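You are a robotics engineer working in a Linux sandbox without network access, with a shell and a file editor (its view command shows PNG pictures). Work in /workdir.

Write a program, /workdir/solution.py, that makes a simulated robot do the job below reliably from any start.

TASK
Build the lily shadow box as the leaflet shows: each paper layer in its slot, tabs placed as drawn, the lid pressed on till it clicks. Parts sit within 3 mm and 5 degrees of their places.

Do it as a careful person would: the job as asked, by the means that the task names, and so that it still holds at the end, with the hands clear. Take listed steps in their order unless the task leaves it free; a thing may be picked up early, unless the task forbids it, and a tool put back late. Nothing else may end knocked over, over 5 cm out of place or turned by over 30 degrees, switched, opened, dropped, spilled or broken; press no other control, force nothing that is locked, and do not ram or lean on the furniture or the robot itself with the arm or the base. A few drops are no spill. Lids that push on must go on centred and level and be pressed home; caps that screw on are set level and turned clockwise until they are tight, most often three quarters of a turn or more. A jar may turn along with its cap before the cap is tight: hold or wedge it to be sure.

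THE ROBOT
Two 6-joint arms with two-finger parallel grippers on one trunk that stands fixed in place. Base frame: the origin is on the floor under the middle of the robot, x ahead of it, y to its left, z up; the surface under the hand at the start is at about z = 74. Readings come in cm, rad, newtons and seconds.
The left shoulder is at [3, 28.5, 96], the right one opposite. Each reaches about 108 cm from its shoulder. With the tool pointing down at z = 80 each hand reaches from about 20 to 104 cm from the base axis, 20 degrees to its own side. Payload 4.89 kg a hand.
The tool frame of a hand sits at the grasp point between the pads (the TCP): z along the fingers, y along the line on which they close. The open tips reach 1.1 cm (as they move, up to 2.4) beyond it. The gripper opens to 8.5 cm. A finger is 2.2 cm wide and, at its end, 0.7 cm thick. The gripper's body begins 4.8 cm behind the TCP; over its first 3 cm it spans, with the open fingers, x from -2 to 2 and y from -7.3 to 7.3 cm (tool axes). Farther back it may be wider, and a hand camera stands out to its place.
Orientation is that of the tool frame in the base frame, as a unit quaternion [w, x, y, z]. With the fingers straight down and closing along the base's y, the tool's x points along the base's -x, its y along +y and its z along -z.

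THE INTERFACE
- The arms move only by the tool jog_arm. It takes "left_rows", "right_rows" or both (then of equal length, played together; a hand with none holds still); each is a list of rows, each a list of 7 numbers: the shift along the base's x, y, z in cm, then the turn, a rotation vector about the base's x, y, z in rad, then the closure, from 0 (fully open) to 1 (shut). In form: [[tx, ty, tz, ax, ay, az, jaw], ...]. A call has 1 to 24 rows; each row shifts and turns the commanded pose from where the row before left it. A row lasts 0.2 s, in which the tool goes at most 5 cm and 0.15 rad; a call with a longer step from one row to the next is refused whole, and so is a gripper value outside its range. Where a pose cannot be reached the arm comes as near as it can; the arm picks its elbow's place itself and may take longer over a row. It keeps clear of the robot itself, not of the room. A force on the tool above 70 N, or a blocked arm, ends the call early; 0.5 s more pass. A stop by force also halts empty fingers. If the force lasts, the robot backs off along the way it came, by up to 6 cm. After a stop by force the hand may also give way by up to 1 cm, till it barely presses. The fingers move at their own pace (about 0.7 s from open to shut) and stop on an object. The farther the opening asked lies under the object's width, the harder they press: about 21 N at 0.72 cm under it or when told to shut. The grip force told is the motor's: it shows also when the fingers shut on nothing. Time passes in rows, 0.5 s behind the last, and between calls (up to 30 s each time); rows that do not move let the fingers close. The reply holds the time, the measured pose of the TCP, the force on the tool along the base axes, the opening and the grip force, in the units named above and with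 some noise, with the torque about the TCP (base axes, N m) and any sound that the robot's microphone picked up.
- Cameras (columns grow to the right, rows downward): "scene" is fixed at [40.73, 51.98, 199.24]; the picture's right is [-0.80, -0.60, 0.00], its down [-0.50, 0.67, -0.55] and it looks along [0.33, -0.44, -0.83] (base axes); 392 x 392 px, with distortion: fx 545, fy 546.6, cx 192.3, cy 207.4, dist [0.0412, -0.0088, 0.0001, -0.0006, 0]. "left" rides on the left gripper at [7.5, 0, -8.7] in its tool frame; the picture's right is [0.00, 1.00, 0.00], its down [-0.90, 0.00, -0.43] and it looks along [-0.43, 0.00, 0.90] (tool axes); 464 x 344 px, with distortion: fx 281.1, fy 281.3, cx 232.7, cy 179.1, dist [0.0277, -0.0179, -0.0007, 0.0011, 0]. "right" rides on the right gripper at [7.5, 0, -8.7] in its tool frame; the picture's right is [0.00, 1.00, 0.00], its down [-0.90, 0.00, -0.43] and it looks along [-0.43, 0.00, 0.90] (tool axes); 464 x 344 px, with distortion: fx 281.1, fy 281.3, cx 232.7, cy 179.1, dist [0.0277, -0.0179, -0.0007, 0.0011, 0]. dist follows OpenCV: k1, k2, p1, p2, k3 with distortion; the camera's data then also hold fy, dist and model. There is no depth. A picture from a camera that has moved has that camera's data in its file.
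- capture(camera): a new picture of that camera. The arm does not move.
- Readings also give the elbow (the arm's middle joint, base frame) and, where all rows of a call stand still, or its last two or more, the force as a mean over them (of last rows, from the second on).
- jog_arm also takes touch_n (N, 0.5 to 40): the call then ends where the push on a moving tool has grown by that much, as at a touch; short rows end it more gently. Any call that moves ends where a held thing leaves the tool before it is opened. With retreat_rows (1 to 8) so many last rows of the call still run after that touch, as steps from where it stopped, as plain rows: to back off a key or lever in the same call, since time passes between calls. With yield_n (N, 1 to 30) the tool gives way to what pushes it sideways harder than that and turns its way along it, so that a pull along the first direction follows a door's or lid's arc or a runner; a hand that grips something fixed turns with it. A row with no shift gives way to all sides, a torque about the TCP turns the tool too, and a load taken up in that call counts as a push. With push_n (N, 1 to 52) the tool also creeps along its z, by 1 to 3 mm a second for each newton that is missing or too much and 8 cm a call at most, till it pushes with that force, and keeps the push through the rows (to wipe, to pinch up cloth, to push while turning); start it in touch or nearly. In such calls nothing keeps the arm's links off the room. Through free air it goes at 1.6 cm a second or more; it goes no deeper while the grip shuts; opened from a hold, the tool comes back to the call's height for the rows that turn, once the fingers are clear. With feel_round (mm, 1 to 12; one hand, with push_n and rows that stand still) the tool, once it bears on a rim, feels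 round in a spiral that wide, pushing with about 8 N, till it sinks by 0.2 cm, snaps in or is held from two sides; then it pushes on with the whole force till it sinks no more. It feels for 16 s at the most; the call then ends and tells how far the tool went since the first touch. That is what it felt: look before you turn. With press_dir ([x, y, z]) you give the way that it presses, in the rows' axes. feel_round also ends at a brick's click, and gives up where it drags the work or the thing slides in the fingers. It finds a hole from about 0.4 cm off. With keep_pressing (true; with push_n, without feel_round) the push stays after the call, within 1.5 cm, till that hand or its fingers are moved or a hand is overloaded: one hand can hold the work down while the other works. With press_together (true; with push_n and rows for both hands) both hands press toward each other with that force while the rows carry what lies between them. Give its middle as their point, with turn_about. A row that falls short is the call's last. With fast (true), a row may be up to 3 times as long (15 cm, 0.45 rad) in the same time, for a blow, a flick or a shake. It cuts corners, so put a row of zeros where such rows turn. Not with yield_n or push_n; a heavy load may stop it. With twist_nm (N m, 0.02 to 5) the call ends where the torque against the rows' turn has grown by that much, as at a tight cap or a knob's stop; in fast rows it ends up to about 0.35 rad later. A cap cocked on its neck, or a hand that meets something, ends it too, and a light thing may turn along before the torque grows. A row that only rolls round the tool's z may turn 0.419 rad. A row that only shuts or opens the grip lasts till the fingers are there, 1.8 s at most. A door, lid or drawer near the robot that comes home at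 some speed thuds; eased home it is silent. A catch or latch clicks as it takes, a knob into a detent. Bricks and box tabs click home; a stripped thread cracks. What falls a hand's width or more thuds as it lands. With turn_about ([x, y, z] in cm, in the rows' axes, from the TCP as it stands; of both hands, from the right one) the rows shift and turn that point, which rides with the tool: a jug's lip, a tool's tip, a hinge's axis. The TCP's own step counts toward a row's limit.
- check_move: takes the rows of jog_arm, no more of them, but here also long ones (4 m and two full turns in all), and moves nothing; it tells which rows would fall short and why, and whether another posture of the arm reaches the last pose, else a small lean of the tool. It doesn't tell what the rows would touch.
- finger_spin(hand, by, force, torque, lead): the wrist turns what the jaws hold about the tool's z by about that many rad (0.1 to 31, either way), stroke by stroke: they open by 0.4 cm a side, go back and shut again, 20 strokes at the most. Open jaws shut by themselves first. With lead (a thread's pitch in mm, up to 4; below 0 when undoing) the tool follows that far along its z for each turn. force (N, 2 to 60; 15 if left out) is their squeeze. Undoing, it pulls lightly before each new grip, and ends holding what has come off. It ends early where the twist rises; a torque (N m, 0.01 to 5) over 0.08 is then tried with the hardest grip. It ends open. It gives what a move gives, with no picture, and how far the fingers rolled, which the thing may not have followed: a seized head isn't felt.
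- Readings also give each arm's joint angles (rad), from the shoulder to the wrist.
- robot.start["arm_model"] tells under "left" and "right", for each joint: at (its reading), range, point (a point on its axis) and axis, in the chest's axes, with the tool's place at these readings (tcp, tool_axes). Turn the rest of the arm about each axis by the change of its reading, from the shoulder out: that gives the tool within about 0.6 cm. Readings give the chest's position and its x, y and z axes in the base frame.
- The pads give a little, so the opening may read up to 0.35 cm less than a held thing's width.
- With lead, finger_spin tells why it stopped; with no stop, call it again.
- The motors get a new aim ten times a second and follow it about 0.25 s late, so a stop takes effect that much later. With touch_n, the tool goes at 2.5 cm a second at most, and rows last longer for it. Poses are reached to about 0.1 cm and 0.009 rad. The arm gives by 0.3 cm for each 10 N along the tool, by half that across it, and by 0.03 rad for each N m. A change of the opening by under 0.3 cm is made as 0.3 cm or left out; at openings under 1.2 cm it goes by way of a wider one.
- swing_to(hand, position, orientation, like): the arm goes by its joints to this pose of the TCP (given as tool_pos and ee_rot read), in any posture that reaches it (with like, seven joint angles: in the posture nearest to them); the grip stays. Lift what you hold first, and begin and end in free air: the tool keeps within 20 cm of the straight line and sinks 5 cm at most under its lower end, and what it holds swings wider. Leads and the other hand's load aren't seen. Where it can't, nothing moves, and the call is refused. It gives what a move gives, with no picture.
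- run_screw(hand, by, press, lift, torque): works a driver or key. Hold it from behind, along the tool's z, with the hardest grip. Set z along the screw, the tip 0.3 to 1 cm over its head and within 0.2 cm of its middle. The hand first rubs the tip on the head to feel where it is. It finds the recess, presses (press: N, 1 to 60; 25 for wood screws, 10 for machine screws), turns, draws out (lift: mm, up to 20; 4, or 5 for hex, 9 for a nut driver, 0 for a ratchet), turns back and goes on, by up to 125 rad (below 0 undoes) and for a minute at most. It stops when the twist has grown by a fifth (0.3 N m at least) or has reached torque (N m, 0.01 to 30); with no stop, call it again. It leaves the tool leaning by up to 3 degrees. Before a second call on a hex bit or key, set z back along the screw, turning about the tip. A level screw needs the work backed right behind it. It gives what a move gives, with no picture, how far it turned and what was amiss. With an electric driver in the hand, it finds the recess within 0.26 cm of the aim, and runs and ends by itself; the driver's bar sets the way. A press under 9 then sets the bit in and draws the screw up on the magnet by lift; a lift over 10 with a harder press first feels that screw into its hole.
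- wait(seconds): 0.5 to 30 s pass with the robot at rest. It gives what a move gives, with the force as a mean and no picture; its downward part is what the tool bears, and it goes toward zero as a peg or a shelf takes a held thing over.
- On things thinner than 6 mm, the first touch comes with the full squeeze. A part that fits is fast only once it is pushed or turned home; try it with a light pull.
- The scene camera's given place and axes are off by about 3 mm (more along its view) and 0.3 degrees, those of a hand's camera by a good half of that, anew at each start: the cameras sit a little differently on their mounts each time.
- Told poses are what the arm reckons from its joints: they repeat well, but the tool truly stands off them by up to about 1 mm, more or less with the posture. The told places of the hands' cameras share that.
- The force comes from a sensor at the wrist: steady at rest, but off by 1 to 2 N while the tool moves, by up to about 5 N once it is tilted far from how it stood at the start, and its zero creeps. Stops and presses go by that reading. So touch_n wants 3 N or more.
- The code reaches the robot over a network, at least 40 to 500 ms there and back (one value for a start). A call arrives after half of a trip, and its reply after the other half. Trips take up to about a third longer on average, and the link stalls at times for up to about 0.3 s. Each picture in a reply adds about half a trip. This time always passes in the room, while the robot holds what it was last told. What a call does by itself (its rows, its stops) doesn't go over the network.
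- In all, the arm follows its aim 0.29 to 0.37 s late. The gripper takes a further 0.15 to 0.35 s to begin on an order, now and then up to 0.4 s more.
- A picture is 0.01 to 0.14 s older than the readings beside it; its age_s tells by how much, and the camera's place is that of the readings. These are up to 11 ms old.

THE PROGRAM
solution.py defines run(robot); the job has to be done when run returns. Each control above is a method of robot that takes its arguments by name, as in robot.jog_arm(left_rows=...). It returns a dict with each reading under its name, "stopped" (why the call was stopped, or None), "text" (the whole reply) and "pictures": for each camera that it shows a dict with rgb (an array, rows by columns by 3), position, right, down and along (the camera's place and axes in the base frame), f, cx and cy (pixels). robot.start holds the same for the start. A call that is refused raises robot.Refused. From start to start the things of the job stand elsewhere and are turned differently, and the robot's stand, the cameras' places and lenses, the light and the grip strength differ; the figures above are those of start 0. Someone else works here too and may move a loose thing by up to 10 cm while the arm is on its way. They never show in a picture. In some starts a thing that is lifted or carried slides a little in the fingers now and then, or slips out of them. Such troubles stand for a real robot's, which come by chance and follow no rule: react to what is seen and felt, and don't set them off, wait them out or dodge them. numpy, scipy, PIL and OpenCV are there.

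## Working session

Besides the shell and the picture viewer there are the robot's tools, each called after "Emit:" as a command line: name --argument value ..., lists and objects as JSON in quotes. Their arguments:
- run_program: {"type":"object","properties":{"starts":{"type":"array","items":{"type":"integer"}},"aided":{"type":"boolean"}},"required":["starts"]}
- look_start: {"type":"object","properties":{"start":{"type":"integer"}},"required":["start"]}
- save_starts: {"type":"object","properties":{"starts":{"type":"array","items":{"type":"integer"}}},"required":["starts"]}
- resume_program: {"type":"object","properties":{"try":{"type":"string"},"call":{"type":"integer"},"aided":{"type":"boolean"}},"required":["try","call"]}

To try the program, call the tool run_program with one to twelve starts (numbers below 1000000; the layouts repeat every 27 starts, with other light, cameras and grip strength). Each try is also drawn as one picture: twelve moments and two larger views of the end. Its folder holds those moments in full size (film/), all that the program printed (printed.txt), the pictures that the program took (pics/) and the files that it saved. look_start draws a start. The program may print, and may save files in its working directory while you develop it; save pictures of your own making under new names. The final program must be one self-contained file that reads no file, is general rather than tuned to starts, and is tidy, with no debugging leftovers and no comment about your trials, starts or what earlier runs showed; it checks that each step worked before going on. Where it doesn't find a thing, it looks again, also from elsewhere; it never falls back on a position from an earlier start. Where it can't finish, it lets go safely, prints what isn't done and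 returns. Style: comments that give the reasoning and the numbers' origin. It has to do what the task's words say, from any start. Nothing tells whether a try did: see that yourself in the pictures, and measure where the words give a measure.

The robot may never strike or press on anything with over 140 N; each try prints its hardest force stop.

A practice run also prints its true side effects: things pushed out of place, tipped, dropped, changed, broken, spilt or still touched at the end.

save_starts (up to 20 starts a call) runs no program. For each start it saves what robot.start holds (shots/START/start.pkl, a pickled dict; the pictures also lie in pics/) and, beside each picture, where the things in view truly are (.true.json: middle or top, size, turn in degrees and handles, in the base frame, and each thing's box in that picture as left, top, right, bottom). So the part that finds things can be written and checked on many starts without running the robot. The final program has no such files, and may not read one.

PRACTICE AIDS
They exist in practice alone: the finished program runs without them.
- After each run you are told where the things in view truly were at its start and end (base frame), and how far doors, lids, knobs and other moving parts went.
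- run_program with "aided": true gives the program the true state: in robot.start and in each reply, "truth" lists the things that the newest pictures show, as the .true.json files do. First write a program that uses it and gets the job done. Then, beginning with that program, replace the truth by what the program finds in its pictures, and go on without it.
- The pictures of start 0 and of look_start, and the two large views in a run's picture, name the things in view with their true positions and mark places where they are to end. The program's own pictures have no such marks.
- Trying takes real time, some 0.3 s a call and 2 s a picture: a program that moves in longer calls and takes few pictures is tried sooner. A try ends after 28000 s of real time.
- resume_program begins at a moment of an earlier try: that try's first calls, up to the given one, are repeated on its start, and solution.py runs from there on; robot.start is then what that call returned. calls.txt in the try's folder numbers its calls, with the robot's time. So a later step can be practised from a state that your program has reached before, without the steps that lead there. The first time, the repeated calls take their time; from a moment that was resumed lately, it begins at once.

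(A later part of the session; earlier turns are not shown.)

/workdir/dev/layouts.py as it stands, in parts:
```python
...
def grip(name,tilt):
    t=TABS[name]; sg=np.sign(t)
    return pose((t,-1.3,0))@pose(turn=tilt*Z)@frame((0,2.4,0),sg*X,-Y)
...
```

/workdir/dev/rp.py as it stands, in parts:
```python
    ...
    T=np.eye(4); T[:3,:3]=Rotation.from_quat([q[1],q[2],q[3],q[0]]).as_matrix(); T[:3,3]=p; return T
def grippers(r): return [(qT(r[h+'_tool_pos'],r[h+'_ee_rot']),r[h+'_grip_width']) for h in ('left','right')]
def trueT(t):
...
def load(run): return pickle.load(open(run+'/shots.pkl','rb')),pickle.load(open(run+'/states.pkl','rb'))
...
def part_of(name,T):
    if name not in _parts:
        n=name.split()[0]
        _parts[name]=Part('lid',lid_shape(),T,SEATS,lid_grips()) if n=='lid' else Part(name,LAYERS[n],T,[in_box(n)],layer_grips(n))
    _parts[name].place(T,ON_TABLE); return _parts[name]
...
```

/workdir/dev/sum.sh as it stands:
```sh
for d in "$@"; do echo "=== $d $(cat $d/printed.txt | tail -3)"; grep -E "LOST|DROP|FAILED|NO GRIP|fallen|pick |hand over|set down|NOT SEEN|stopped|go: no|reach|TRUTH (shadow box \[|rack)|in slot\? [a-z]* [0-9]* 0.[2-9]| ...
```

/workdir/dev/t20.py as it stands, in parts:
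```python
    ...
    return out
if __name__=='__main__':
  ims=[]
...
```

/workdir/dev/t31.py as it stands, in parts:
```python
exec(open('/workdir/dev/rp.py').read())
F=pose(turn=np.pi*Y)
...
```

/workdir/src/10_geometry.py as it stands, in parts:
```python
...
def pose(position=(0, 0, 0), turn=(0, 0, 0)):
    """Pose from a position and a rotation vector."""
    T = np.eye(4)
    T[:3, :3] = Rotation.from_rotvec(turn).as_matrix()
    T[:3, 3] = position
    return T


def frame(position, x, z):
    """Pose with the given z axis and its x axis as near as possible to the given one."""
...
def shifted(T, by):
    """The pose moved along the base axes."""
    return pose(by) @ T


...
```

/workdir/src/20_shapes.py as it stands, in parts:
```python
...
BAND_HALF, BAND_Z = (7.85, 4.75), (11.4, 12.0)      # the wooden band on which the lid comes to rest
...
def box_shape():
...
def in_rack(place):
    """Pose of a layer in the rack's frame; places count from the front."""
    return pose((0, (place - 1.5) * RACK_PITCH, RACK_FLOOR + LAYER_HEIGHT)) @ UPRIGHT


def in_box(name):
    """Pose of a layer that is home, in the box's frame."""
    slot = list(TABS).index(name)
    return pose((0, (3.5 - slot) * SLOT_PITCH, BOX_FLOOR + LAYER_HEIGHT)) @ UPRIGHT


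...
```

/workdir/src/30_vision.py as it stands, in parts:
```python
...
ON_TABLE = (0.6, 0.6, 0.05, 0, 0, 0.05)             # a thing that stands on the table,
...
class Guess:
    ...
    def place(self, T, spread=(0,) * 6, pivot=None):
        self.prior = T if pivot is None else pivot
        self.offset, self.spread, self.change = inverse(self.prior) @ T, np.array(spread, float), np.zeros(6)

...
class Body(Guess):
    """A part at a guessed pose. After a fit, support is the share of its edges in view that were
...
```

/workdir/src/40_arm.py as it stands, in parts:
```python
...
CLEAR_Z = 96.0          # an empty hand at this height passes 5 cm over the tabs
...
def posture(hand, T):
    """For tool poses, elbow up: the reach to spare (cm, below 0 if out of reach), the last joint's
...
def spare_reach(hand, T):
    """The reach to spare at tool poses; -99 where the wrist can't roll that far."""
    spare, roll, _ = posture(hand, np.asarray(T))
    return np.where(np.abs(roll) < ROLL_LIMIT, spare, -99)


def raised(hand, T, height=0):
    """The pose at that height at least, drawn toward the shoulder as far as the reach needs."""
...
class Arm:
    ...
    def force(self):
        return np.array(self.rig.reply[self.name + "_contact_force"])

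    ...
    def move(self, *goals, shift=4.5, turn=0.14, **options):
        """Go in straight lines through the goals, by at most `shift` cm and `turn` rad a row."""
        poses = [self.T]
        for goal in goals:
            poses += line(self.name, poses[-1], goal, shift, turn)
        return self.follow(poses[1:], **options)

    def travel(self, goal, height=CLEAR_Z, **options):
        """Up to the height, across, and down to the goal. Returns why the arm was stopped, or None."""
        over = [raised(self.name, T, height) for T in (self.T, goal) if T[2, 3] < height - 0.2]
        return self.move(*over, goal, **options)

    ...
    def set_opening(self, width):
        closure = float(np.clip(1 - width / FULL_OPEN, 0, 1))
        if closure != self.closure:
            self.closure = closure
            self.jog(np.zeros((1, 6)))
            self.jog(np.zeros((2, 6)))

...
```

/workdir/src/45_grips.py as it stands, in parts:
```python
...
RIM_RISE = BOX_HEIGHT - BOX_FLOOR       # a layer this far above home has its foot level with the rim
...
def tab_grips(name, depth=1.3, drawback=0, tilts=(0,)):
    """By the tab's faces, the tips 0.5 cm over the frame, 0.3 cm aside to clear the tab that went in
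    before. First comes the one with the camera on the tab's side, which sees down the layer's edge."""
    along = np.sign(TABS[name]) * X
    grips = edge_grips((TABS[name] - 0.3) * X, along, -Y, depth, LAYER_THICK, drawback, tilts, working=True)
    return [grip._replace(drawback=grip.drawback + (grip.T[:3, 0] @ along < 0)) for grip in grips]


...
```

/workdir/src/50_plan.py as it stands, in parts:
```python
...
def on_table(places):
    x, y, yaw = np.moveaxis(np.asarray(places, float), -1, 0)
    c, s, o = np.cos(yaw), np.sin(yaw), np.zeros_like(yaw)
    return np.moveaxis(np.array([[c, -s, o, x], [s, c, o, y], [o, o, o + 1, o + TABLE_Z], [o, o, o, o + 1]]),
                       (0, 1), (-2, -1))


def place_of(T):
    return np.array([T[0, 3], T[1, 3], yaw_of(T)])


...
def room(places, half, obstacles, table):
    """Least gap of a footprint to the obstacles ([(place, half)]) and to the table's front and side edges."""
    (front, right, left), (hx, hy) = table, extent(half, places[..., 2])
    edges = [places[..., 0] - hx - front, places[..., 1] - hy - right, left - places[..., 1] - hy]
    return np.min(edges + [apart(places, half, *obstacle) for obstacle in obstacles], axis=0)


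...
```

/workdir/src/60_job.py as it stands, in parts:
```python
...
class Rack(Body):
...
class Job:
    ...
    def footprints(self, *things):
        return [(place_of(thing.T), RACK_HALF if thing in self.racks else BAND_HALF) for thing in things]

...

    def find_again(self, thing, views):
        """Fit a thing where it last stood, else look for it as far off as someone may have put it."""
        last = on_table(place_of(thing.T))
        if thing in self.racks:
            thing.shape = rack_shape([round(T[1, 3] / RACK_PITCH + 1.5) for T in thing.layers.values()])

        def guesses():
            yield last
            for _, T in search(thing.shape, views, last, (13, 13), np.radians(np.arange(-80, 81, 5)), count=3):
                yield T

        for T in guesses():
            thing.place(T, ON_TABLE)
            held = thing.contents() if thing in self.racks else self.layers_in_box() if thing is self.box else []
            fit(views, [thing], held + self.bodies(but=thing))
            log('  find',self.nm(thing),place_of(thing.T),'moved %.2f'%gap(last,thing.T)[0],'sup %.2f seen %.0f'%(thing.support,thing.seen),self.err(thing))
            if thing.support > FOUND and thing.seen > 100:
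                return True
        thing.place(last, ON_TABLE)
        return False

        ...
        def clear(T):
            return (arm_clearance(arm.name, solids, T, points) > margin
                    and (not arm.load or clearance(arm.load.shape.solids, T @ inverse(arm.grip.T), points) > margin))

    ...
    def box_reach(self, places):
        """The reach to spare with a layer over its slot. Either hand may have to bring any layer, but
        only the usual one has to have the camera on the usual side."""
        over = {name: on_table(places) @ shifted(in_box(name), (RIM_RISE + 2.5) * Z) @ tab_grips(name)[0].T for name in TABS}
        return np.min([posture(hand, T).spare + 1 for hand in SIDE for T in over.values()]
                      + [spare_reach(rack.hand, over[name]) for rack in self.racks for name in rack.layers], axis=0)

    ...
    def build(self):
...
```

```bash
cd /workdir; sh dev/sum.sh runs/018_start{1,4,5,6,8,9,10}
```

```text
=== runs/018_start1 
 11   pick lid left thick 1.4 drawback 0.0 [0.   0.   6.29] lean 0.00
 20   set down lid [86.5  42.   80.29]
 23 TEST DROP lid [69.2   7.02 97.  ] width 0.0
 24 LOST lid [69.2   7.02 97.  ]
 43   fallen lid 1.69 sup 0.99 [69.22  7.04 76.88] ERR [-0.18 -0.06 -0.02] tilt 0/0
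 51   fallen lid 1.81 sup 0.99 [69.27  7.09 76.88] ERR [-0.13 -0.01 -0.02] tilt 0/0
 51   pick lid left thick 1.4 drawback 0.0 [0.   0.   6.29] lean 0.00
 60   set down lid [86.5  42.   80.29]
 73       TRUTH shadow box [89.9, -4.8, 80.4] -> [92.9, 4.2, 80.4] -110.0 0
 88       TRUTH shadow box [92.9, 4.2, 80.4] -> [72.3, 1.7, 80.4] -90.0 0
187 TEST DROP teal [ 83.52  24.52 103.07] width 0.0
188 LOST teal [ 83.52  24.53 103.07]
206   fallen teal 1.17 sup 0.93 [82.9  23.25 81.74] ERR [0.   0.05 0.14] tilt 3/2
214   fallen teal 1.37 sup 0.94 [82.95 23.23 81.67] ERR [0.05 0.03 0.07] tilt 3/2
214   pick teal left thick 0.4 drawback 0.0 [-1.7  1.1  0. ] lean 0.05
257 TEST DROP pink [ 77.94 -20.45 105.89] width 0.0
258 LOST pink [ 77.94 -20.45 105.88]
276   fallen pink 1.30 sup 0.93 [ 79.1  -24.89  82.53] ERR [-0.1   0.01  0.23] tilt 7/7
284   fallen pink 0.81 sup 0.41 [ 80.14 -24.44  82.  ] ERR [ 0.94  0.46 -0.3 ] tilt 7/7
295   fallen pink 1.53 sup 0.93 [ 79.12 -24.88  82.55] ERR [-0.08  0.02  0.25] tilt 7/7
303   fallen pink 1.55 sup 0.94 [ 79.13 -24.88  82.55] ERR [-0.07  0.02  0.25] tilt 7/7
303   pick pink right thick 0.4 drawback 0.0 [-4.5  1.1  0. ] lean 0.12
412 TEST DROP green [ 72.83  11.36 105.33] width 0.0
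413 LOST green [ 72.83  11.36 105.33]
431   fallen green 1.54 sup 0.96 [65.39 17.65 75.58] ERR [-0.11  0.05  0.08] tilt 77/78
439   fallen green 1.66 sup 0.93 [65.43 17.64 75.6 ] ERR [-0.07  0.04  0.1 ] tilt 78/78
439   pick green left thick 0.9 drawback 2.5 [ 6.15 -4.75 -1.7 ] lean 0.21
448   hand over [ 78.5   0.  101. ] lean 0.60 0.98 to 0.4 0.0 True
522   pick lid left thick 1.4 drawback 0.0 [0.   0.   6.29] lean 0.00
536 TEST DROP lid [84.06 35.   96.91] width 0.0
537 LOST lid [84.06 35.   96.91]
555   fallen lid 1.49 sup 1.00 [87.69 39.48 77.01] ERR [-0.01  0.08  0.11] tilt 0/0
563   fallen lid 1.72 sup 1.00 [87.74 39.49 76.96] ERR [0.04 0.09 0.06] tilt 0/0
563   pick lid left thick 1.4 drawback 0.0 [0.   0.   6.29] lean 0.00
=== runs/018_start4 Not done: the teal layer can't be picked up. Not in place: teal layer, pink layer, red layer, yellow layer, green layer, black layer, lid.
 11   pick lid right thick 1.4 drawback 0.0 [0.   0.   6.29] lean 0.00
 22 TEST DROP lid [73.08 -4.13 82.53] width 0.0
 23 LOST lid [73.07 -4.13 82.53]
 41   fallen lid 1.78 sup 0.99 [72.99 -4.09 77.  ] ERR [-0.21 -0.09  0.1 ] tilt 0/0
 49   fallen lid 1.85 sup 0.99 [73.02 -4.08 77.02] ERR [-0.18 -0.08  0.12] tilt 0/0
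 49   pick lid right thick 1.4 drawback 0.0 [0.   0.   6.29] lean 0.00
 58   set down lid [ 82.5  -44.    80.29]
 81       TRUTH shadow box [88.8, 2.2, 80.4] -> [73.2, 1.9, 80.4] 90.0 0
136   home? cream 0.29 ERR [-0.05  0.03 -0.01] tilt 0/0
149 TEST DROP blue [80.49 25.94 95.49] width 0.0
150 LOST blue [80.49 25.94 95.49]
168   fallen blue 1.43 sup 0.88 [80.65 26.7  81.83] ERR [-0.15 -0.1   0.23] tilt 4/4
176   fallen blue 1.53 sup 0.93 [80.73 26.72 81.74] ERR [-0.07 -0.08  0.14] tilt 3/4
176   pick blue left thick 0.4 drawback 0.0 [1.1 1.1 0. ] lean 0.06
219 TEST DROP teal [91.66 27.27 93.25] width 0.0
220 LOST teal [91.66 27.27 93.25]
238   fallen teal 0.42 sup 0.33 [86.33 20.84 83.11] ERR [-1.97 -5.36  1.91] tilt 149/21
246   fallen teal 0.43 sup 0.34 [87.51 22.32 81.78] ERR [-0.79 -3.88  0.58] tilt 153/21
256   fallen teal 0.90 sup 0.77 [88.72 26.58 80.16] ERR [ 0.42  0.38 -1.04] tilt 91/21
264   fallen teal 0.78 sup 0.59 [88.6  26.7  80.53] ERR [ 0.3   0.5  -0.67] tilt 93/21
264   NO GRIP
274   fallen teal 0.55 sup 0.46 [85.5  18.58 84.04] ERR [-2.8  -7.62  2.84] tilt 145/21
282   fallen teal 0.36 sup 0.28 [84.58 17.83 84.44] ERR [-3.72 -8.37  3.24] tilt 151/21
292   fallen teal 0.92 sup 0.79 [88.35 26.25 81.05] ERR [ 0.05  0.05 -0.15] tilt 21/21
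300   fallen teal 0.99 sup 0.81 [88.32 26.25 81.13] ERR [ 0.02  0.05 -0.07] tilt 21/21
300   NO GRIP
310   fallen teal 0.52 sup 0.44 [85.13 21.78 83.04] ERR [-3.17 -4.42  1.84] tilt 133/21
318   fallen teal 0.33 sup 0.24 [91.04 17.16 82.96] ERR [ 2.74 -9.04  1.76] tilt 107/21
328   fallen teal 0.60 sup 0.47 [88.59 26.73 80.66] ERR [ 0.29  0.53 -0.54] tilt 91/21
336   fallen teal 0.99 sup 0.76 [88.34 26.12 81.02] ERR [ 0.04 -0.08 -0.18] tilt 21/21
336   NO GRIP
346   fallen teal 0.58 sup 0.49 [87.5  22.08 81.55] ERR [-0.8  -4.12  0.35] tilt 140/21
354   fallen teal 0.37 sup 0.28 [86.19 19.83 82.41] ERR [-2.11 -6.37  1.21] tilt 141/21
364   fallen teal 0.66 sup 0.52 [88.58 26.56 80.66] ERR [ 0.28  0.36 -0.54] tilt 91/21
372   fallen teal 0.95 sup 0.76 [88.35 26.16 81.  ] ERR [ 0.05 -0.04 -0.2 ] tilt 21/21
372   NO GRIP
382   fallen teal 0.50 sup 0.41 [85.41 16.94 83.09] ERR [-2.89 -9.26  1.89] tilt 127/21
390   fallen teal 0.37 sup 0.28 [85.86 21.03 82.78] ERR [-2.44 -5.17  1.58] tilt 138/21
400   fallen teal 0.34 sup 0.24 [90.23 25.54 81.43] ERR [ 1.93 -0.66  0.23] tilt 85/21
408   fallen teal 0.98 sup 0.77 [88.32 26.16 81.08] ERR [ 0.02 -0.04 -0.12] tilt 21/21
408   NO GRIP
418   fallen teal 0.52 sup 0.44 [85.52 20.75 84.86] ERR [-2.78 -5.45  3.66] tilt 144/21
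426   fallen teal 0.37 sup 0.28 [87.23 22.53 82.55] ERR [-1.07 -3.67  1.35] tilt 139/21
436   fallen teal 0.74 sup 0.61 [88.77 24.82 79.77] ERR [ 0.47 -1.38 -1.43] tilt 90/21
444   fallen teal 0.97 sup 0.77 [88.71 26.21 80.16] ERR [ 0.41  0.01 -1.04] tilt 159/21
444   NO GRIP
454   fallen teal 0.44 sup 0.35 [85.65 19.09 83.27] ERR [-2.65 -7.11  2.07] tilt 150/21
462   fallen teal 0.39 sup 0.29 [86.68 18.81 81.63] ERR [-1.62 -7.39  0.43] tilt 151/21
472   fallen teal 0.50 sup 0.37 [88.97 26.37 80.27] ERR [ 0.67  0.17 -0.93] tilt 158/21
480   fallen teal 0.91 sup 0.76 [88.32 26.19 81.08] ERR [ 0.02 -0.01 -0.12] tilt 21/21
=== runs/018_start5 Not done: the cream layer is nowhere to be seen. Not in place: cream layer, blue layer, teal layer, pink layer, red layer, yellow layer, green layer, black layer, lid.
 11   pick lid right thick 1.4 drawback 0.0 [0.   0.   6.29] lean 0.00
 19   set down lid [ 70.5  -16.    80.29]
 41       TRUTH shadow box [88.6, -4.5, 80.4] -> [73.2, 1.9, 80.4] 90.0 0
 74 TEST DROP cream [ 69.89 -38.18  98.06] width 0.0
 75 LOST cream [ 69.89 -38.18  98.06]
 93   fallen cream 0.83 sup 0.42 [ 69.08 -17.77  83.47] ERR [-1.12 16.83  1.17] tilt 90/7
101   fallen cream 0.90 sup 0.48 [ 72.18 -14.83  77.48] ERR [ 1.98 19.77 -4.82] tilt 90/7
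112   fallen cream 0.85 sup 0.45 [ 72.13 -14.8   77.78] ERR [ 1.93 19.8  -4.52] tilt 90/7
120   fallen cream 0.82 sup 0.42 [ 71.18 -16.22  78.42] ERR [ 0.98 18.38 -3.88] tilt 100/7
131   fallen cream 0.92 sup 0.48 [ 72.16 -14.84  77.48] ERR [ 1.96 19.76 -4.82] tilt 90/7
139   fallen cream 0.91 sup 0.48 [ 72.17 -14.84  77.48] ERR [ 1.97 19.76 -4.82] tilt 90/7
=== runs/018_start6 
 25       TRUTH shadow box [77.3, -3.2, 80.4] -> [72.2, -0.1, 80.4] 90.0 0
125       TRUTH rack left [82.1, 18.8, 75.1] -> [80.5, 20.9, 75.1] -109.0 0
206 TEST DROP red [ 72.42   6.21 105.31] width 0.0
207 LOST red [ 72.42   6.21 105.31]
225   fallen red 1.13 sup 0.76 [80.65  6.83 79.83] ERR [-0.45 -0.27  0.53] tilt 103/138
233   fallen red 1.23 sup 0.89 [81.17  7.08 79.25] ERR [ 0.07 -0.02 -0.05] tilt 138/138
233   pick red left thick 0.4 drawback 4.7 [  6.83 -14.35   0.  ] lean 0.88
242   hand over [ 78.5   0.  101. ] lean 1.10 0.89 to 0.4 0.8 True
348 TEST DROP green [74.41 -1.48 98.76] width 0.0
349 LOST green [74.41 -1.48 98.76]
369   in slot? green 0 0.85 ERR [ 0.06  0.03 -0.03] tilt 0/0
377   in slot? green 0 0.84 ERR [ 0.06  0.03 -0.03] tilt 0/0
389 TEST DROP black [ 73.19 -21.42 104.82] width 0.0
390 LOST black [ 73.19 -21.42 104.83]
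408   fallen black 1.50 sup 0.97 [ 77.72 -15.93  77.3 ] ERR [ 0.02  0.07 -0.1 ] tilt 94/94
416   fallen black 1.69 sup 0.96 [ 77.68 -15.9   77.35] ERR [-0.02  0.1  -0.05] tilt 94/94
416   pick black right thick 0.9 drawback 2.5 [-6.15 -7.7   1.7 ] lean 0.46
424   hand over [ 78.5   0.  101. ] lean 0.76 0.83 to 0.4 0.0 True
465   pick lid right thick 1.4 drawback 0.0 [0.   0.   6.29] lean 0.00
479 TEST DROP lid [71.99 -2.34 97.6 ] width 0.0
480 LOST lid [71.99 -2.34 97.61]
498   fallen lid 1.56 sup 0.94 [74.77 -2.31 89.3 ] ERR [-0.13 -0.01  0.1 ] tilt 19/19
506   fallen lid 1.65 sup 0.94 [74.78 -2.29 89.28] ERR [-0.12  0.01  0.08] tilt 19/19
506   pick lid right thick 1.4 drawback 0.0 [0.   0.   6.29] lean 0.33
554       TRUTH rack left [80.6, 20.9, 75.1] -> [82.7, 19.3, 75.1] -109.0 0
=== runs/018_start8 Not done: the teal layer is nowhere to be seen. Not in place: teal layer, pink layer, red layer, yellow layer, green layer, black layer, lid.
 11   pick lid left thick 1.4 drawback 0.0 [0.   0.   6.29] lean 0.00
 20   set down lid [68.5  24.   80.29]
 41       TRUTH shadow box [85.1, 15.0, 80.4] -> [72.4, 2.1, 80.4] -90.0 0
 91   home? cream 0.29 ERR [-0.13 -0.09  0.  ] tilt 0/0
104 TEST DROP blue [ 76.87  24.7  105.33] width 0.0
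105 LOST blue [ 76.87  24.7  105.33]
123   fallen blue 1.54 sup 0.91 [75.42 25.74 78.01] ERR [-0.18  0.04  0.11] tilt 62/63
131   fallen blue 1.67 sup 0.89 [75.49 25.69 77.97] ERR [-0.11 -0.01  0.07] tilt 62/63
131   pick blue left thick 0.9 drawback 2.5 [-3.3  -2.25 -1.7 ] lean 0.49
139   hand over [ 78.5   0.  101. ] lean 0.88 0.73 to 0.4 0.8 True
193 TEST DROP teal [ 89.22  36.18 105.33] width 0.0
194 LOST teal [ 89.22  36.18 105.33]
212   fallen teal 1.00 sup 0.87 [85.81 36.14 80.45] ERR [ 0.11  0.14 -0.75] tilt 159/21
220   fallen teal 0.65 sup 0.53 [85.54 36.15 80.89] ERR [-0.16  0.15 -0.31] tilt 91/21
230   fallen teal 0.76 sup 0.65 [85.83 36.11 80.59] ERR [ 0.13  0.11 -0.61] tilt 84/21
238   fallen teal 0.99 sup 0.79 [86.22 36.1  79.78] ERR [ 0.52  0.1  -1.42] tilt 90/21
238   pick teal left thick 0.4 drawback 4.7 [ -1.42 -14.35   0.  ] lean 0.75
247   hand over [ 78.5   0.  101. ] lean 1.10 0.89 to 0.4 0.8 True
294   home? teal -0.37 ERR [-0.03  0.53 -3.61] tilt 0/79
310   in slot? teal 5 0.25 ERR [-1.86  0.52 -3.61] tilt 0/79
318   fallen teal 0.86 sup 0.59 [74.09  1.85 87.24] ERR [0.39 0.25 1.84] tilt 78/79
318   pick teal left thick 0.4 drawback 2.0 [  7.4  -12.12   0.  ] lean 0.27
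328   PICK FAILED 2.21
341   in slot? teal 5 0.24 ERR [-1.87  0.52 -3.6 ] tilt 0/79
349   fallen teal 0.74 sup 0.52 [73.5   1.97 87.43] ERR [-0.2   0.37  2.03] tilt 13/79
359   fallen teal 0.84 sup 0.59 [73.68  1.97 87.36] ERR [-0.02  0.37  1.96] tilt 12/79
367   fallen teal 0.65 sup 0.38 [72.33  2.9  93.02] ERR [-1.37  1.3   7.62] tilt 95/79
377   fallen teal 0.76 sup 0.50 [73.89  1.88 87.09] ERR [0.19 0.28 1.69] tilt 79/79
385   fallen teal 0.77 sup 0.49 [73.62  2.05 87.97] ERR [-0.08  0.45  2.57] tilt 79/79
=== runs/018_start9 Not done: the cream layer can't be picked up. Not in place: cream layer, blue layer, teal layer, pink layer, red layer, yellow layer, green layer, black layer, lid.
 11   pick lid left thick 1.4 drawback 0.0 [0.   0.   6.29] lean 0.00
 20   set down lid [72.5  52.   80.29]
 42       TRUTH shadow box [87.4, 5.0, 80.4] -> [69.6, 7.9, 80.4] 90.0 0
 73 TEST DROP cream [ 67.26   3.44 105.19] width 0.0
 74 LOST cream [ 67.26   3.44 105.19]
 92   fallen cream 1.31 sup 0.96 [62.07 -6.09 74.38] ERR [-0.03  0.01  0.18] tilt 89/90
100   fallen cream 1.46 sup 0.91 [62.07 -6.07 74.33] ERR [-0.03  0.03  0.13] tilt 90/90
100   pick cream right thick 2.4 drawback 3.0 [ 4.2  -0.4   2.17] lean 0.00
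109   hand over [ 78.5   0.  101. ] lean 0.67 0.97 to 0.4 2.0 False
123   HAND OVER FAILED 2.81
127   set down cream [82.44 -2.44 77.19]
151   fallen cream 1.24 sup 0.92 [86.65  3.89 74.27] ERR [ 0.05 -0.11  0.07] tilt 90/90
159   fallen cream 1.42 sup 0.96 [86.63  3.89 74.27] ERR [ 0.03 -0.11  0.07] tilt 91/90
159   pick cream right thick 2.4 drawback 3.0 [ 4.2  -0.4   2.17] lean 0.01
170   hand over [ 78.5   0.  101. ] lean 0.84 0.75 to 0.4 2.0 False
187   hand over [ 78.5   0.  101. ] lean 0.90 0.69 to 0.4 0.0 True
206 TEST DROP cream [ 75.19  -1.65 105.09] width 0.0
207 LOST cream [ 75.19  -1.65 105.09]
227   fallen cream 1.31 sup 0.98 [93.27  8.75 74.78] ERR [ 0.07 -0.05  0.18] tilt 93/93
235   fallen cream 1.43 sup 0.92 [93.26  8.78 74.7 ] ERR [ 0.06 -0.02  0.1 ] tilt 94/93
235   pick cream left thick 0.9 drawback 12.0 [ -6.15 -10.65  -2.47] lean 0.06
246   PICK FAILED 2.68
259   fallen cream 1.36 sup 0.98 [92.95  8.65 74.75] ERR [ 0.05 -0.05  0.15] tilt 93/93
267   fallen cream 1.22 sup 0.90 [92.23 10.32 74.8 ] ERR [-0.67  1.62  0.2 ] tilt 87/93
267   pick cream left thick 0.9 drawback 12.0 [-6.15 -4.75  2.47] lean 0.06
278   PICK FAILED 2.68
291   fallen cream 1.36 sup 0.98 [92.97  8.66 74.76] ERR [ 0.07 -0.04  0.16] tilt 93/93
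299   fallen cream 1.42 sup 0.94 [92.95  8.68 74.71] ERR [ 0.05 -0.02  0.11] tilt 93/93
299   pick cream left thick 0.9 drawback 12.0 [-6.15 -7.7  -2.47] lean 0.06
310   PICK FAILED 2.68
324   fallen cream 1.31 sup 0.98 [93.02  8.69 74.81] ERR [ 0.02 -0.11  0.21] tilt 93/93
332   fallen cream 1.46 sup 0.94 [93.06  8.72 74.7 ] ERR [ 0.06 -0.08  0.1 ] tilt 94/93
332   pick cream left thick 0.9 drawback 12.0 [-6.15 -7.7  -2.47] lean 0.06
343   PICK FAILED 2.68
356   fallen cream 1.38 sup 0.98 [93.09  8.73 74.74] ERR [-0.01 -0.07  0.14] tilt 93/93
364   fallen cream 1.42 sup 0.92 [93.08  8.74 74.7 ] ERR [-0.02 -0.06  0.1 ] tilt 93/93
364   pick cream left thick 0.9 drawback 12.0 [ -3.3  -13.15  -2.47] lean 0.06
375   PICK FAILED 2.68
388   fallen cream 1.36 sup 0.98 [93.08  8.69 74.76] ERR [-0.02 -0.11  0.16] tilt 93/93
396   fallen cream 1.28 sup 0.92 [93.06  8.72 74.7 ] ERR [-0.04 -0.08  0.1 ] tilt 94/93
396   pick cream left thick 0.9 drawback 12.0 [  0.   -13.15  -2.47] lean 0.06
406   PICK FAILED 2.68
419   fallen cream 1.44 sup 0.99 [93.17  8.66 74.77] ERR [-0.03 -0.04  0.17] tilt 93/93
427   fallen cream 1.35 sup 0.93 [93.16  8.68 74.72] ERR [-0.04 -0.02  0.12] tilt 93/93
=== runs/018_start10 Not done: the teal layer can't be picked up. Not in place: teal layer, pink layer, red layer, yellow layer, green layer, black layer, lid.
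 11   pick lid right thick 1.4 drawback 0.0 [0.   0.   6.29] lean 0.00
 21   set down lid [ 66.5  -22.    80.29]
 24 TEST DROP lid [ 66.88 -13.05  82.6 ] width 0.0
 25 LOST lid [ 66.88 -13.05  82.6 ]
 43   fallen lid 1.79 sup 0.99 [ 67.14 -13.27  76.95] ERR [-0.06 -0.17  0.05] tilt 0/0
 51   fallen lid 1.93 sup 1.00 [ 67.13 -13.29  76.99] ERR [-0.07 -0.19  0.09] tilt 0/0
 51   pick lid right thick 1.4 drawback 0.0 [0.   0.   6.29] lean 0.00
 60   set down lid [ 66.5  -22.    80.29]
 61    [stopped: stopped in row 7 (right hand): the held thing left the tool; the commanded pose is now the measured one]
 62 LOST lid [ 66.51 -22.04  82.33]
 80   fallen lid 1.71 sup 0.99 [ 66.57 -21.74  77.04] ERR [-0.13 -0.14  0.14] tilt 1/0
 88   fallen lid 1.90 sup 0.99 [ 66.57 -21.76  77.  ] ERR [-0.13 -0.16  0.1 ] tilt 0/0
102       TRUTH shadow box [83.5, -8.5, 80.4] -> [73.2, 2.1, 80.4] 90.0 0
136 TEST DROP cream [ 70.57  -2.24 105.25] width 0.0
137 LOST cream [ 70.57  -2.24 105.25]
155   fallen cream 1.23 sup 0.95 [59.96 -5.01 74.36] ERR [-0.04 -0.21  0.16] tilt 90/90
163   fallen cream 1.42 sup 0.96 [59.93 -4.99 74.31] ERR [-0.07 -0.19  0.11] tilt 89/90
163   pick cream right thick 2.4 drawback 3.0 [ 4.2  -0.4   2.17] lean 0.01
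171   hand over [ 78.5   0.  101. ] lean 0.67 0.97 to 0.4 2.0 False
186   set down cream [ 89.95 -22.92  76.43]
211   fallen cream 1.25 sup 0.96 [ 86.47 -16.3   74.49] ERR [-0.13 -0.2   0.29] tilt 91/90
219   fallen cream 1.43 sup 0.95 [ 86.5  -16.24  74.35] ERR [-0.1  -0.14  0.15] tilt 90/90
219   pick cream right thick 2.4 drawback 3.0 [ 4.2  -0.4   2.17] lean 0.01
228   hand over [ 78.5   0.  101. ] lean 0.67 0.97 to 0.4 2.0 False
246   hand over [ 78.5   0.  101. ] lean 0.49 0.83 to 0.4 0.8 True
336       TRUTH rack left [88.8, 20.4, 75.1] -> [81.2, 21.9, 75.1] -97.0 0
350 TEST DROP teal [ 83.17  15.44 105.24] width 0.0
351 LOST teal [ 83.17  15.44 105.24]
369   fallen teal 1.42 sup 0.98 [105.35  14.23  74.14] ERR [ 0.15 -0.17 -0.06] tilt 90/90
377   fallen teal 1.51 sup 0.97 [105.37  14.22  74.15] ERR [ 0.17 -0.18 -0.05] tilt 90/90
377   NO GRIP
387   fallen teal 1.45 sup 0.97 [105.29  14.21  74.21] ERR [ 0.09 -0.19  0.01] tilt 90/90
395   fallen teal 1.62 sup 0.96 [105.38  14.22  74.15] ERR [ 0.18 -0.18 -0.05] tilt 90/90
395   NO GRIP
405   fallen teal 1.51 sup 0.98 [105.34  14.22  74.15] ERR [ 0.14 -0.18 -0.05] tilt 90/90
413   fallen teal 1.57 sup 0.97 [105.37  14.22  74.18] ERR [ 0.17 -0.18 -0.02] tilt 90/90
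413   NO GRIP
423   fallen teal 1.53 sup 0.97 [105.33  14.21  74.16] ERR [ 0.13 -0.19 -0.04] tilt 90/90
431   fallen teal 1.61 sup 0.96 [105.39  14.21  74.14] ERR [ 0.19 -0.19 -0.06] tilt 90/90
431   NO GRIP
441   fallen teal 1.40 sup 0.98 [105.26  14.19  74.23] ERR [ 0.06 -0.21  0.03] tilt 90/90
449   fallen teal 1.52 sup 0.97 [105.38  14.21  74.15] ERR [ 0.18 -0.19 -0.05] tilt 90/90
449   NO GRIP
459   fallen teal 1.49 sup 0.98 [105.3   14.19  74.19] ERR [ 0.1  -0.21 -0.01] tilt 90/90
467   fallen teal 1.55 sup 0.95 [105.39  14.21  74.16] ERR [ 0.19 -0.19 -0.04] tilt 90/90
467   NO GRIP
477   fallen teal 1.47 sup 0.98 [105.26  14.21  74.24] ERR [ 0.06 -0.19  0.04] tilt 90/90
485   fallen teal 1.56 sup 0.97 [105.37  14.22  74.16] ERR [ 0.17 -0.18 -0.04] tilt 90/90
```

```bash
cd /workdir; cat dev/t14.py; cat runs/018_start0/log.txt; python3 -c "
import pickle; L=pickle.load(open('dev/layouts.pkl','rb')); print(type(L),len(L)); print(L[0])"
```

```text
exec(open('dev/vt.py').read()); exec(open('src/40_arm.py').read()); exec(open('src/50_plan.py').read())
LAY=pickle.load(open('dev/layouts.pkl','rb')); table=(58,-62,62)
BS,LS,RS=box_shape(),lid_shape(),rack_shape(range(4)); SH={n:layer_shape(n) for n in TABS}
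ims=[]
def rect(im,p,half,col,th=1):
    P=apply(on_table(p),[(half[0]*a,half[1]*b,0) for a,b in ((1,1),(1,-1),(-1,-1),(-1,1))])
    cv2.polylines(im,[np.round(np.c_[(65-P[:,1])*2.4,(108-P[:,0])*2.4]*16).astype(np.int32)],True,col,th,cv2.LINE_AA,4)
for s,L in enumerate(LAY):
    t0=time.time(); im=np.full((130,312,3),255,np.uint8); o=[]
    box,lid=place_of(L['box']),place_of(L['lid']); racks=[place_of(R) for R in L['racks']]; home=[r.copy() for r in racks]
    rect(im,box,BAND_HALF,(0,0,0)); rect(im,lid,LID_HALF,(200,200,200)); [rect(im,r,RACK_HALF,(0,120,200)) for r in racks]
    def bodies(skip):
        B=[Body(BS,on_table(box))]*(skip!='box')+[Body(LS,on_table(lid))]
        for i,(r,names) in enumerate(zip(racks,RACKS)):
            if skip!=i: B+=[Body(RS,on_table(r))]+[Body(SH[n],on_table(r)@in_rack(k)) for k,n in enumerate(names)]
        return B
    def clear(zones):
        global lid
        if min(apart(lid,LID_HALF,*z) for z in zones)<2.5:
            h,g,lid=plan_lid(lid,zones+[(box,BAND_HALF)]+[(r,RACK_HALF) for r in racks],table); rect(im,lid,LID_HALF,(200,0,200)); o.append('lid '+h)
    try:
        for i,(h,names) in enumerate(zip(SIDE,RACKS)):
            way=np.array([T for k,n in enumerate(names) for T in out_of_rack(n,k)])
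            reach=lambda P: spare_reach(h,on_table(P)[...,None,:,:]@way).min(-1)
            if reach(racks[i])<1:
                path=plan_drag(racks[i],reach,[(box,BAND_HALF),(racks[1-i],RACK_HALF)],table)
                clear([(p,(RACK_HALF[0]+8,RACK_HALF[1])) for p in path[::3]]+[(path[-1],RACK_HALF)])
                hh,g,c=choose_grip(rail_grips(),path,3.4,bodies(i)); o.append('drag %s %s %d/%d %s'%(h,hh,c,len(path),(path[-1]-path[0]).round(1)))
                racks[i]=path[-1]; rect(im,racks[i],RACK_HALF,(0,0,255))
        def reach(P): return np.min([spare_reach(h,on_table(P)@over_box(n,RIM_RISE+2.5)) for h,names in zip(SIDE,RACKS) for n in names],axis=0)
        for k in range(4):
            path=plan_box(box,reach,[(r,RACK_HALF) for r in racks],[(r,RACK_HALF) for r in home],table)
            clear([(p,BAND_HALF) for p in path[::-3]])
            hh,g,c=choose_grip(wall_grips(),path,3.2,bodies('box')); o.append('box %s %d/%d x%.0f tilt %.1f'%(hh,c,len(path),g[0,3],g[0,2]))
            for p in path[:c:6]: rect(im,p,BAND_HALF,(200,230,200))
            box=path[c-1]
            if c==len(path): break
        rect(im,box,BAND_HALF,(0,150,0)); o.append('at %s reach %.1f room %.1f'%((box*[1,1,57.3]).round(),reach(box),room(box,BAND_HALF,[(r,RACK_HALF) for r in racks],table)))
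    except Trouble as e: o.append('TROUBLE '+str(e))
    cv2.putText(im,str(s),(2,12),0,.45,(0,0,0)); cv2.line(im,(0,120),(312,120),(0,0,0)); ims.append(im)
    print(s,' | '.join(o),'%.1fs'%(time.time()-t0))
tile(ims,4,'view/a.png')
 11 window vote 9.633496
 11 table (np.float64(59.0), np.float64(-66.0), np.float64(64.5))
<class 'list'> 27
{'box': array([[-9.98629535e-01,  5.23359562e-02,  0.00000000e+00,
         8.53000000e+01],
       [-5.23359562e-02, -9.98629535e-01,  0.00000000e+00,
        -9.50000000e+00],
       [ 0.00000000e+00,  0.00000000e+00,  1.00000000e+00,
         7.40000000e+01],
       [ 0.00000000e+00,  0.00000000e+00,  0.00000000e+00,
         1.00000000e+00]]), 'lid': array([[  0.35836795,   0.93358043,   0.        ,  68.2       ],
       [ -0.93358043,   0.35836795,   0.        , -13.        ],
       [  0.        ,   0.        ,   1.        ,  74.        ],
       [  0.        ,   0.        ,   0.        ,   1.        ]]), 'racks': [array([[ 0.08715574,  0.9961947 ,  0.        , 73.775     ],
       [-0.9961947 ,  0.08715574,  0.        ,  7.325     ],
       [ 0.        ,  0.        ,  1.        , 74.        ],
       [ 0.        ,  0.        ,  0.        ,  1.        ]]), array([[ -0.27563736,   0.9612617 ,   0.        ,  82.05      ],
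       [ -0.9612617 ,  -0.27563736,   0.        , -37.85      ],
       [  0.        ,   0.        ,   1.        ,  74.        ],
       [  0.        ,   0.        ,   0.        ,   1.        ]])]}
```

```bash
cd /workdir; cat > dev/dry.py <<'E'
# kinematic dry run of the whole job, perception replaced by the layout
exec(open('/workdir/dev/rp.py').read())
RACKS=(("red","blue","green","teal"),("cream","black","pink","yellow"))
class Dry:
    Refused=RuntimeError
    def __init__(s):
        s.T={'left':frame((53,18,110),-X,-Z),'right':frame((61,-35,111),-X,-Z)}; s.w={'left':8.5,'right':8.5}; s.warn=[]; s.thick=0.4; s.start=s.reply(); s.n=0
    def reply(s):
        r={'stopped':None,'text':'snap'}
        for h,T in s.T.items():
            q=Rotation.from_matrix(T[:3,:3]).as_quat(); r[h+'_ee_rot']=[q[3],*q[:3]]; r[h+'_tool_pos']=T[:3,3].copy(); r[h+'_grip_width']=s.w[h]; r[h+'_contact_force']=[0,0,0]
        return r
    def wait(s,seconds): return s.reply()
    def jog_arm(s,left_rows=None,right_rows=None,**o):
        s.n+=1
        for h,rows in (('left',left_rows),('right',right_rows)):
            worst=9
            for r in rows or []:
                assert np.linalg.norm(r[:3])<=5 and np.linalg.norm(r[3:6])<=0.15,r
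                T=s.T[h]; N=pose(turn=r[3:6])@T; N[:3,3]=T[:3,3]+r[:3]; s.T[h]=N; s.w[h]=max(8.5*(1-r[6]),s.thick)
                p=posture(h,N); worst=min(worst,p.spare,(3.05-abs(p.roll))*10)
            if worst<-0.2:
                f=sys._getframe(1); names=[]
                while f: names.append(f.f_code.co_name); f=f.f_back
                s.warn.append('%s %.1f %s'%(h,worst,'<'.join(n for n in names if n not in('call','jog','follow','move','<module>','dry','build'))))
        return s.reply()
def _grasp(self,part,grip):
    self.rig.robot.thick=grip.thickness; self.move(part.T@grip.T); self.set_opening(0); return True
Arm.grasp=_grasp
def _look(self,goal=None,height=CLEAR_Z):
    if goal is not None: self.travel(raised(self.name,goal),height)
Arm.look=_look
for n in ('locate','confirm','is_home','find_again'): setattr(Job,n,lambda s,*a:True)
def _sight(s,arm,*o): arm.load.place(arm.load_pose); s.box.support=1
Job.sight=_sight; Job.face_window=lambda s,v:None
Job.nm=lambda s,b:'box' if b is s.box else 'rack '+b.hand
def dry(L,table=(59,-66,65),then=None):
    R=Dry(); job=Job(R); LOGS.clear()
    def survey():
        job.box=Body(box_shape(),L['box'],ON_TABLE); job.lid=part_of('lid',L['lid']); job.table=table
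        for T,names in zip(L['racks'],RACKS):
            r=Rack(T); r.layers={n:in_rack(k) for k,n in enumerate(names)}; job.racks.append(r)
    job.survey=survey
    try: job.build(); res='ok'
    except Trouble as e: res='TROUBLE '+str(e)
    return job,res,R.warn
LOGS=[]
def log(*a): LOGS.append(' '.join(map(str,a)))
LAY=pickle.load(open('/workdir/dev/layouts.pkl','rb'))
if __name__=='__main__' and sys.argv[0].endswith('dry.py'):
    for s in (map(int,sys.argv[1:]) if sys.argv[1:] else range(27)):
        t0=time.time(); job,res,warn=dry(LAY[s])
        print(s,res,'box',(place_of(job.box.T)*[1,1,57.3]).round(),'slides',[l.split()[1][0]+l.split('[')[0].split()[-2]+'/'+l.split('[')[0].split()[-1] for l in LOGS if l.startswith('slide')],'lid',sum('set down' in l for l in LOGS),'over',sum('hand over' in l for l in LOGS),[l for l in LOGS if 'go:' in l],sorted(set(warn))[:3],'%.0fs'%(time.time()-t0),flush=True)
E
(python3 dev/dry.py $(seq 0 13) > /tmp/a.txt 2>&1 &  python3 dev/dry.py $(seq 14 26) > /tmp/b.txt 2>&1; wait); cat /tmp/a.txt /tmp/b.txt
```

```text
0 TROUBLE there is no way for the box to a place that both hands reach box [  85.  -10. -177.] slides [] lid 0 over 0 [] [] 0s
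1 ok box [ 73.   0. -90.] slides ['b23/23'] lid 1 over 0 [] [] 7s
2 ok box [ 73.   0. -90.] slides ['b19/19'] lid 1 over 0 [] [] 6s
3 ok box [ 73.  -0. -90.] slides ['b27/27'] lid 1 over 0 [] [] 7s
4 ok box [74.  2. 90.] slides ['b21/21'] lid 1 over 0 [] [] 8s
5 ok box [74.  2. 90.] slides ['b21/21', 'r12/12', 'r12/12'] lid 1 over 0 [] [] 7s
6 ok box [73.  0. 90.] slides ['b9/9', 'r4/4', 'r4/4'] lid 0 over 0 [] [] 6s
7 ok box [74.  2. 90.] slides ['b23/23', 'r8/8', 'r8/8'] lid 1 over 0 [] [] 9s
8 ok box [ 73.   2. -90.] slides ['b25/25'] lid 1 over 0 [] [] 6s
9 ok box [68.  8. 90.] slides ['b27/27', 'r12/12', 'r12/12'] lid 1 over 0 [] [] 7s
10 ok box [74.  2. 90.] slides ['b19/19', 'r12/12', 'r12/12'] lid 1 over 0 [] [] 7s
11 ok box [ 70.  -4. -90.] slides ['b25/25'] lid 1 over 0 [] [] 8s
12 ok box [ 73.  -0. -90.] slides ['b33/33'] lid 1 over 0 [] [] 7s
13 ok box [74.  2. 90.] slides ['b25/25'] lid 1 over 0 [] [] 7s
14 ok box [ 73.   0. -90.] slides ['b26/26'] lid 1 over 0 [] [] 7s
15 ok box [70. -4. 90.] slides ['b29/29'] lid 1 over 0 [] [] 8s
16 ok box [71. -2. 90.] slides ['b19/19', 'r11/11', 'r11/11'] lid 1 over 0 [] [] 7s
17 ok box [74.  2. 90.] slides ['b21/21', 'r13/13', 'r13/13'] lid 1 over 0 [] [] 8s
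18 ok box [73.  0. 90.] slides ['b21/21'] lid 1 over 0 [] [] 8s
19 ok box [ 73.   0. -90.] slides ['b13/13', 'r9/9', 'r7/7', 'r9/9', 'r7/7'] lid 1 over 0 [] [] 7s
20 ok box [73. -0. 90.] slides ['b25/25', 'r5/5', 'r5/5', 'r5/5', 'r5/5'] lid 1 over 0 [] [] 9s
21 ok box [74.  2. 90.] slides ['b35/35', 'r7/7', 'r7/7'] lid 1 over 0 [] [] 8s
22 ok box [71.  6. 90.] slides ['b25/25', 'r7/7', 'r7/7', 'r7/7', 'r7/7'] lid 1 over 0 [] [] 6s
23 ok box [ 72.  -2. -90.] slides ['b35/35'] lid 1 over 0 [] [] 7s
24 ok box [73.  4. 90.] slides ['b23/23', 'r8/8', 'r13/13', 'r8/8', 'r13/13'] lid 1 over 0 [] [] 8s
25 ok box [73.  4. 90.] slides ['b23/23', 'r5/5', 'r17/17', 'r5/5', 'r17/17'] lid 2 over 0 [] [] 9s
26 ok box [73.  4. 90.] slides ['b15/44', 'b31/31'] lid 1 over 0 [] [] 8s
```

```bash
cd /workdir; cat > dev/t33.py <<'E'
exec(open('/workdir/dev/dry.py').read())
job,res,w=dry(LAY[0])
for yaw in (-90,-75,-105,-60,-120):
  print(yaw)
  for y in (-8,-10,-12,-14,-16):
    P=np.array([[x,y,np.radians(yaw)] for x in (65,66,68,70,72)])
    own=np.min([spare_reach(r.hand,on_table(P)@shifted(in_box(n),(RIM_RISE+2.5)*Z)@tab_grips(n)[0].T) for r in job.racks for n in r.layers],axis=0)
    print(y,job.box_reach(P),own,room(P,BAND_HALF,job.footprints(*job.racks),job.table))
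E
python3 dev/t33.py
```

```text
-90
-8 [ 4.59  3.89  2.47  1.03 -0.43] [5.89 5.18 3.75 2.29 0.81] [-1.33 -1.33 -1.27 -1.1  -0.92]
-10 [ 3.36  2.67  1.27 -0.15 -1.6 ] [ 4.7   4.    2.58  1.14 -0.31] [0.67 0.67 0.72 0.9  1.07]
-12 [ 2.11  1.43  0.05 -1.36 -2.78] [ 3.48  2.79  1.39 -0.03 -1.47] [1.25 2.25 2.71 2.89 3.06]
-14 [ 0.83  0.16 -1.21 -2.59 -4.  ] [ 2.2   1.55  0.17 -1.23 -2.66] [1.25 2.25 4.25 4.88 5.06]
-16 [-0.47 -1.14 -2.48 -3.85 -5.24] [ 0.87  0.22 -1.08 -2.47 -3.87] [1.25 2.25 3.24 3.24 3.24]
-75
-8 [ 4.52  3.81  2.37  0.92 -0.56] [5.37 4.69 3.3  1.89 0.45] [-1.85 -1.77 -1.59 -1.42 -1.24]
-10 [ 3.32  2.62  1.2  -0.24 -1.7 ] [ 4.13  3.45  2.08  0.69 -0.73] [-0.62  0.23  0.4   0.57  0.75]
-12 [ 2.09  1.4  -0.   -1.43 -2.87] [ 2.85  2.18  0.83 -0.54 -1.94] [-0.62  0.38  2.38  2.57  2.74]
-14 [ 0.83  0.15 -1.24 -2.64 -4.07] [ 1.55  0.89 -0.44 -1.8  -3.18] [-0.62  0.38  2.38  4.38  4.73]
-16 [-0.45 -1.13 -2.49 -3.88 -5.29] [ 0.22 -0.43 -1.74 -3.08 -4.45] [-0.62  0.38  2.38  3.59  3.07]
-105
-8 [ 4.94  4.25  2.85  1.43 -0.01] [5.82 5.12 3.69 2.25 0.78] [-2.16 -2.21 -2.04 -1.86 -1.69]
-10 [ 3.7   3.02  1.64  0.23 -1.19] [ 4.62  3.92  2.52  1.09 -0.36] [-0.62 -0.22 -0.05  0.13  0.3 ]
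-12 [ 2.43  1.76  0.39 -0.99 -2.4 ] [ 3.39  2.7   1.31 -0.1  -1.53] [-0.62  0.38  1.95  2.12  2.3 ]
-14 [ 1.13  0.47 -0.88 -2.25 -3.64] [ 2.12  1.45  0.08 -1.31 -2.73] [-0.62  0.38  2.38  4.06  4.29]
-16 [-0.19 -0.85 -2.17 -3.52 -4.9 ] [ 0.84  0.17 -1.18 -2.55 -3.95] [-0.62  0.38  2.38  2.13  2.65]
-60
-8 [ 4.75  4.03  2.58  1.1  -0.39] [ 4.87  4.18  2.77  1.35 -0.1 ] [-2.42 -2.33 -2.16 -1.98 -1.81]
-10 [ 3.57  2.86  1.43 -0.03 -1.51] [ 3.64  2.95  1.57  0.16 -1.27] [-2.04 -1.04 -0.17  0.01  0.18]
-12 [ 2.36  1.66  0.24 -1.2  -2.66] [ 2.37  1.7   0.33 -1.06 -2.47] [-2.04 -1.04  0.96  2.    2.17]
-14 [ 1.08  0.42 -0.97 -2.39 -3.83] [ 1.08  0.42 -0.93 -2.3  -3.69] [-2.04 -1.04  0.96  2.96  3.89]
-16 [-0.23 -0.89 -2.22 -3.61 -5.03] [-0.23 -0.89 -2.22 -3.57 -4.95] [-2.04 -1.04  0.96  2.96  2.16]
-120
-8 [5.57 4.89 3.51 2.11 0.68] [5.9  5.21 3.79 2.35 0.89] [-2.45 -2.37 -2.19 -2.02 -1.84]
-10 [ 4.31  3.64  2.28  0.89 -0.52] [ 4.69  4.    2.6   1.18 -0.26] [-2.04 -1.04 -0.2  -0.02  0.15]
-12 [ 3.02  2.36  1.02 -0.35 -1.74] [ 3.45  2.77  1.39 -0.01 -1.44] [-2.04 -1.04  0.96  1.97  2.14]
-14 [ 1.71  1.06 -0.27 -1.62 -2.99] [ 2.18  1.51  0.15 -1.24 -2.64] [-2.04 -1.04  0.96  2.96  3.59]
-16 [ 0.37 -0.27 -1.58 -2.91 -4.27] [ 0.88  0.22 -1.12 -2.49 -3.88] [-2.04 -1.04  0.96  2.96  1.67]
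```

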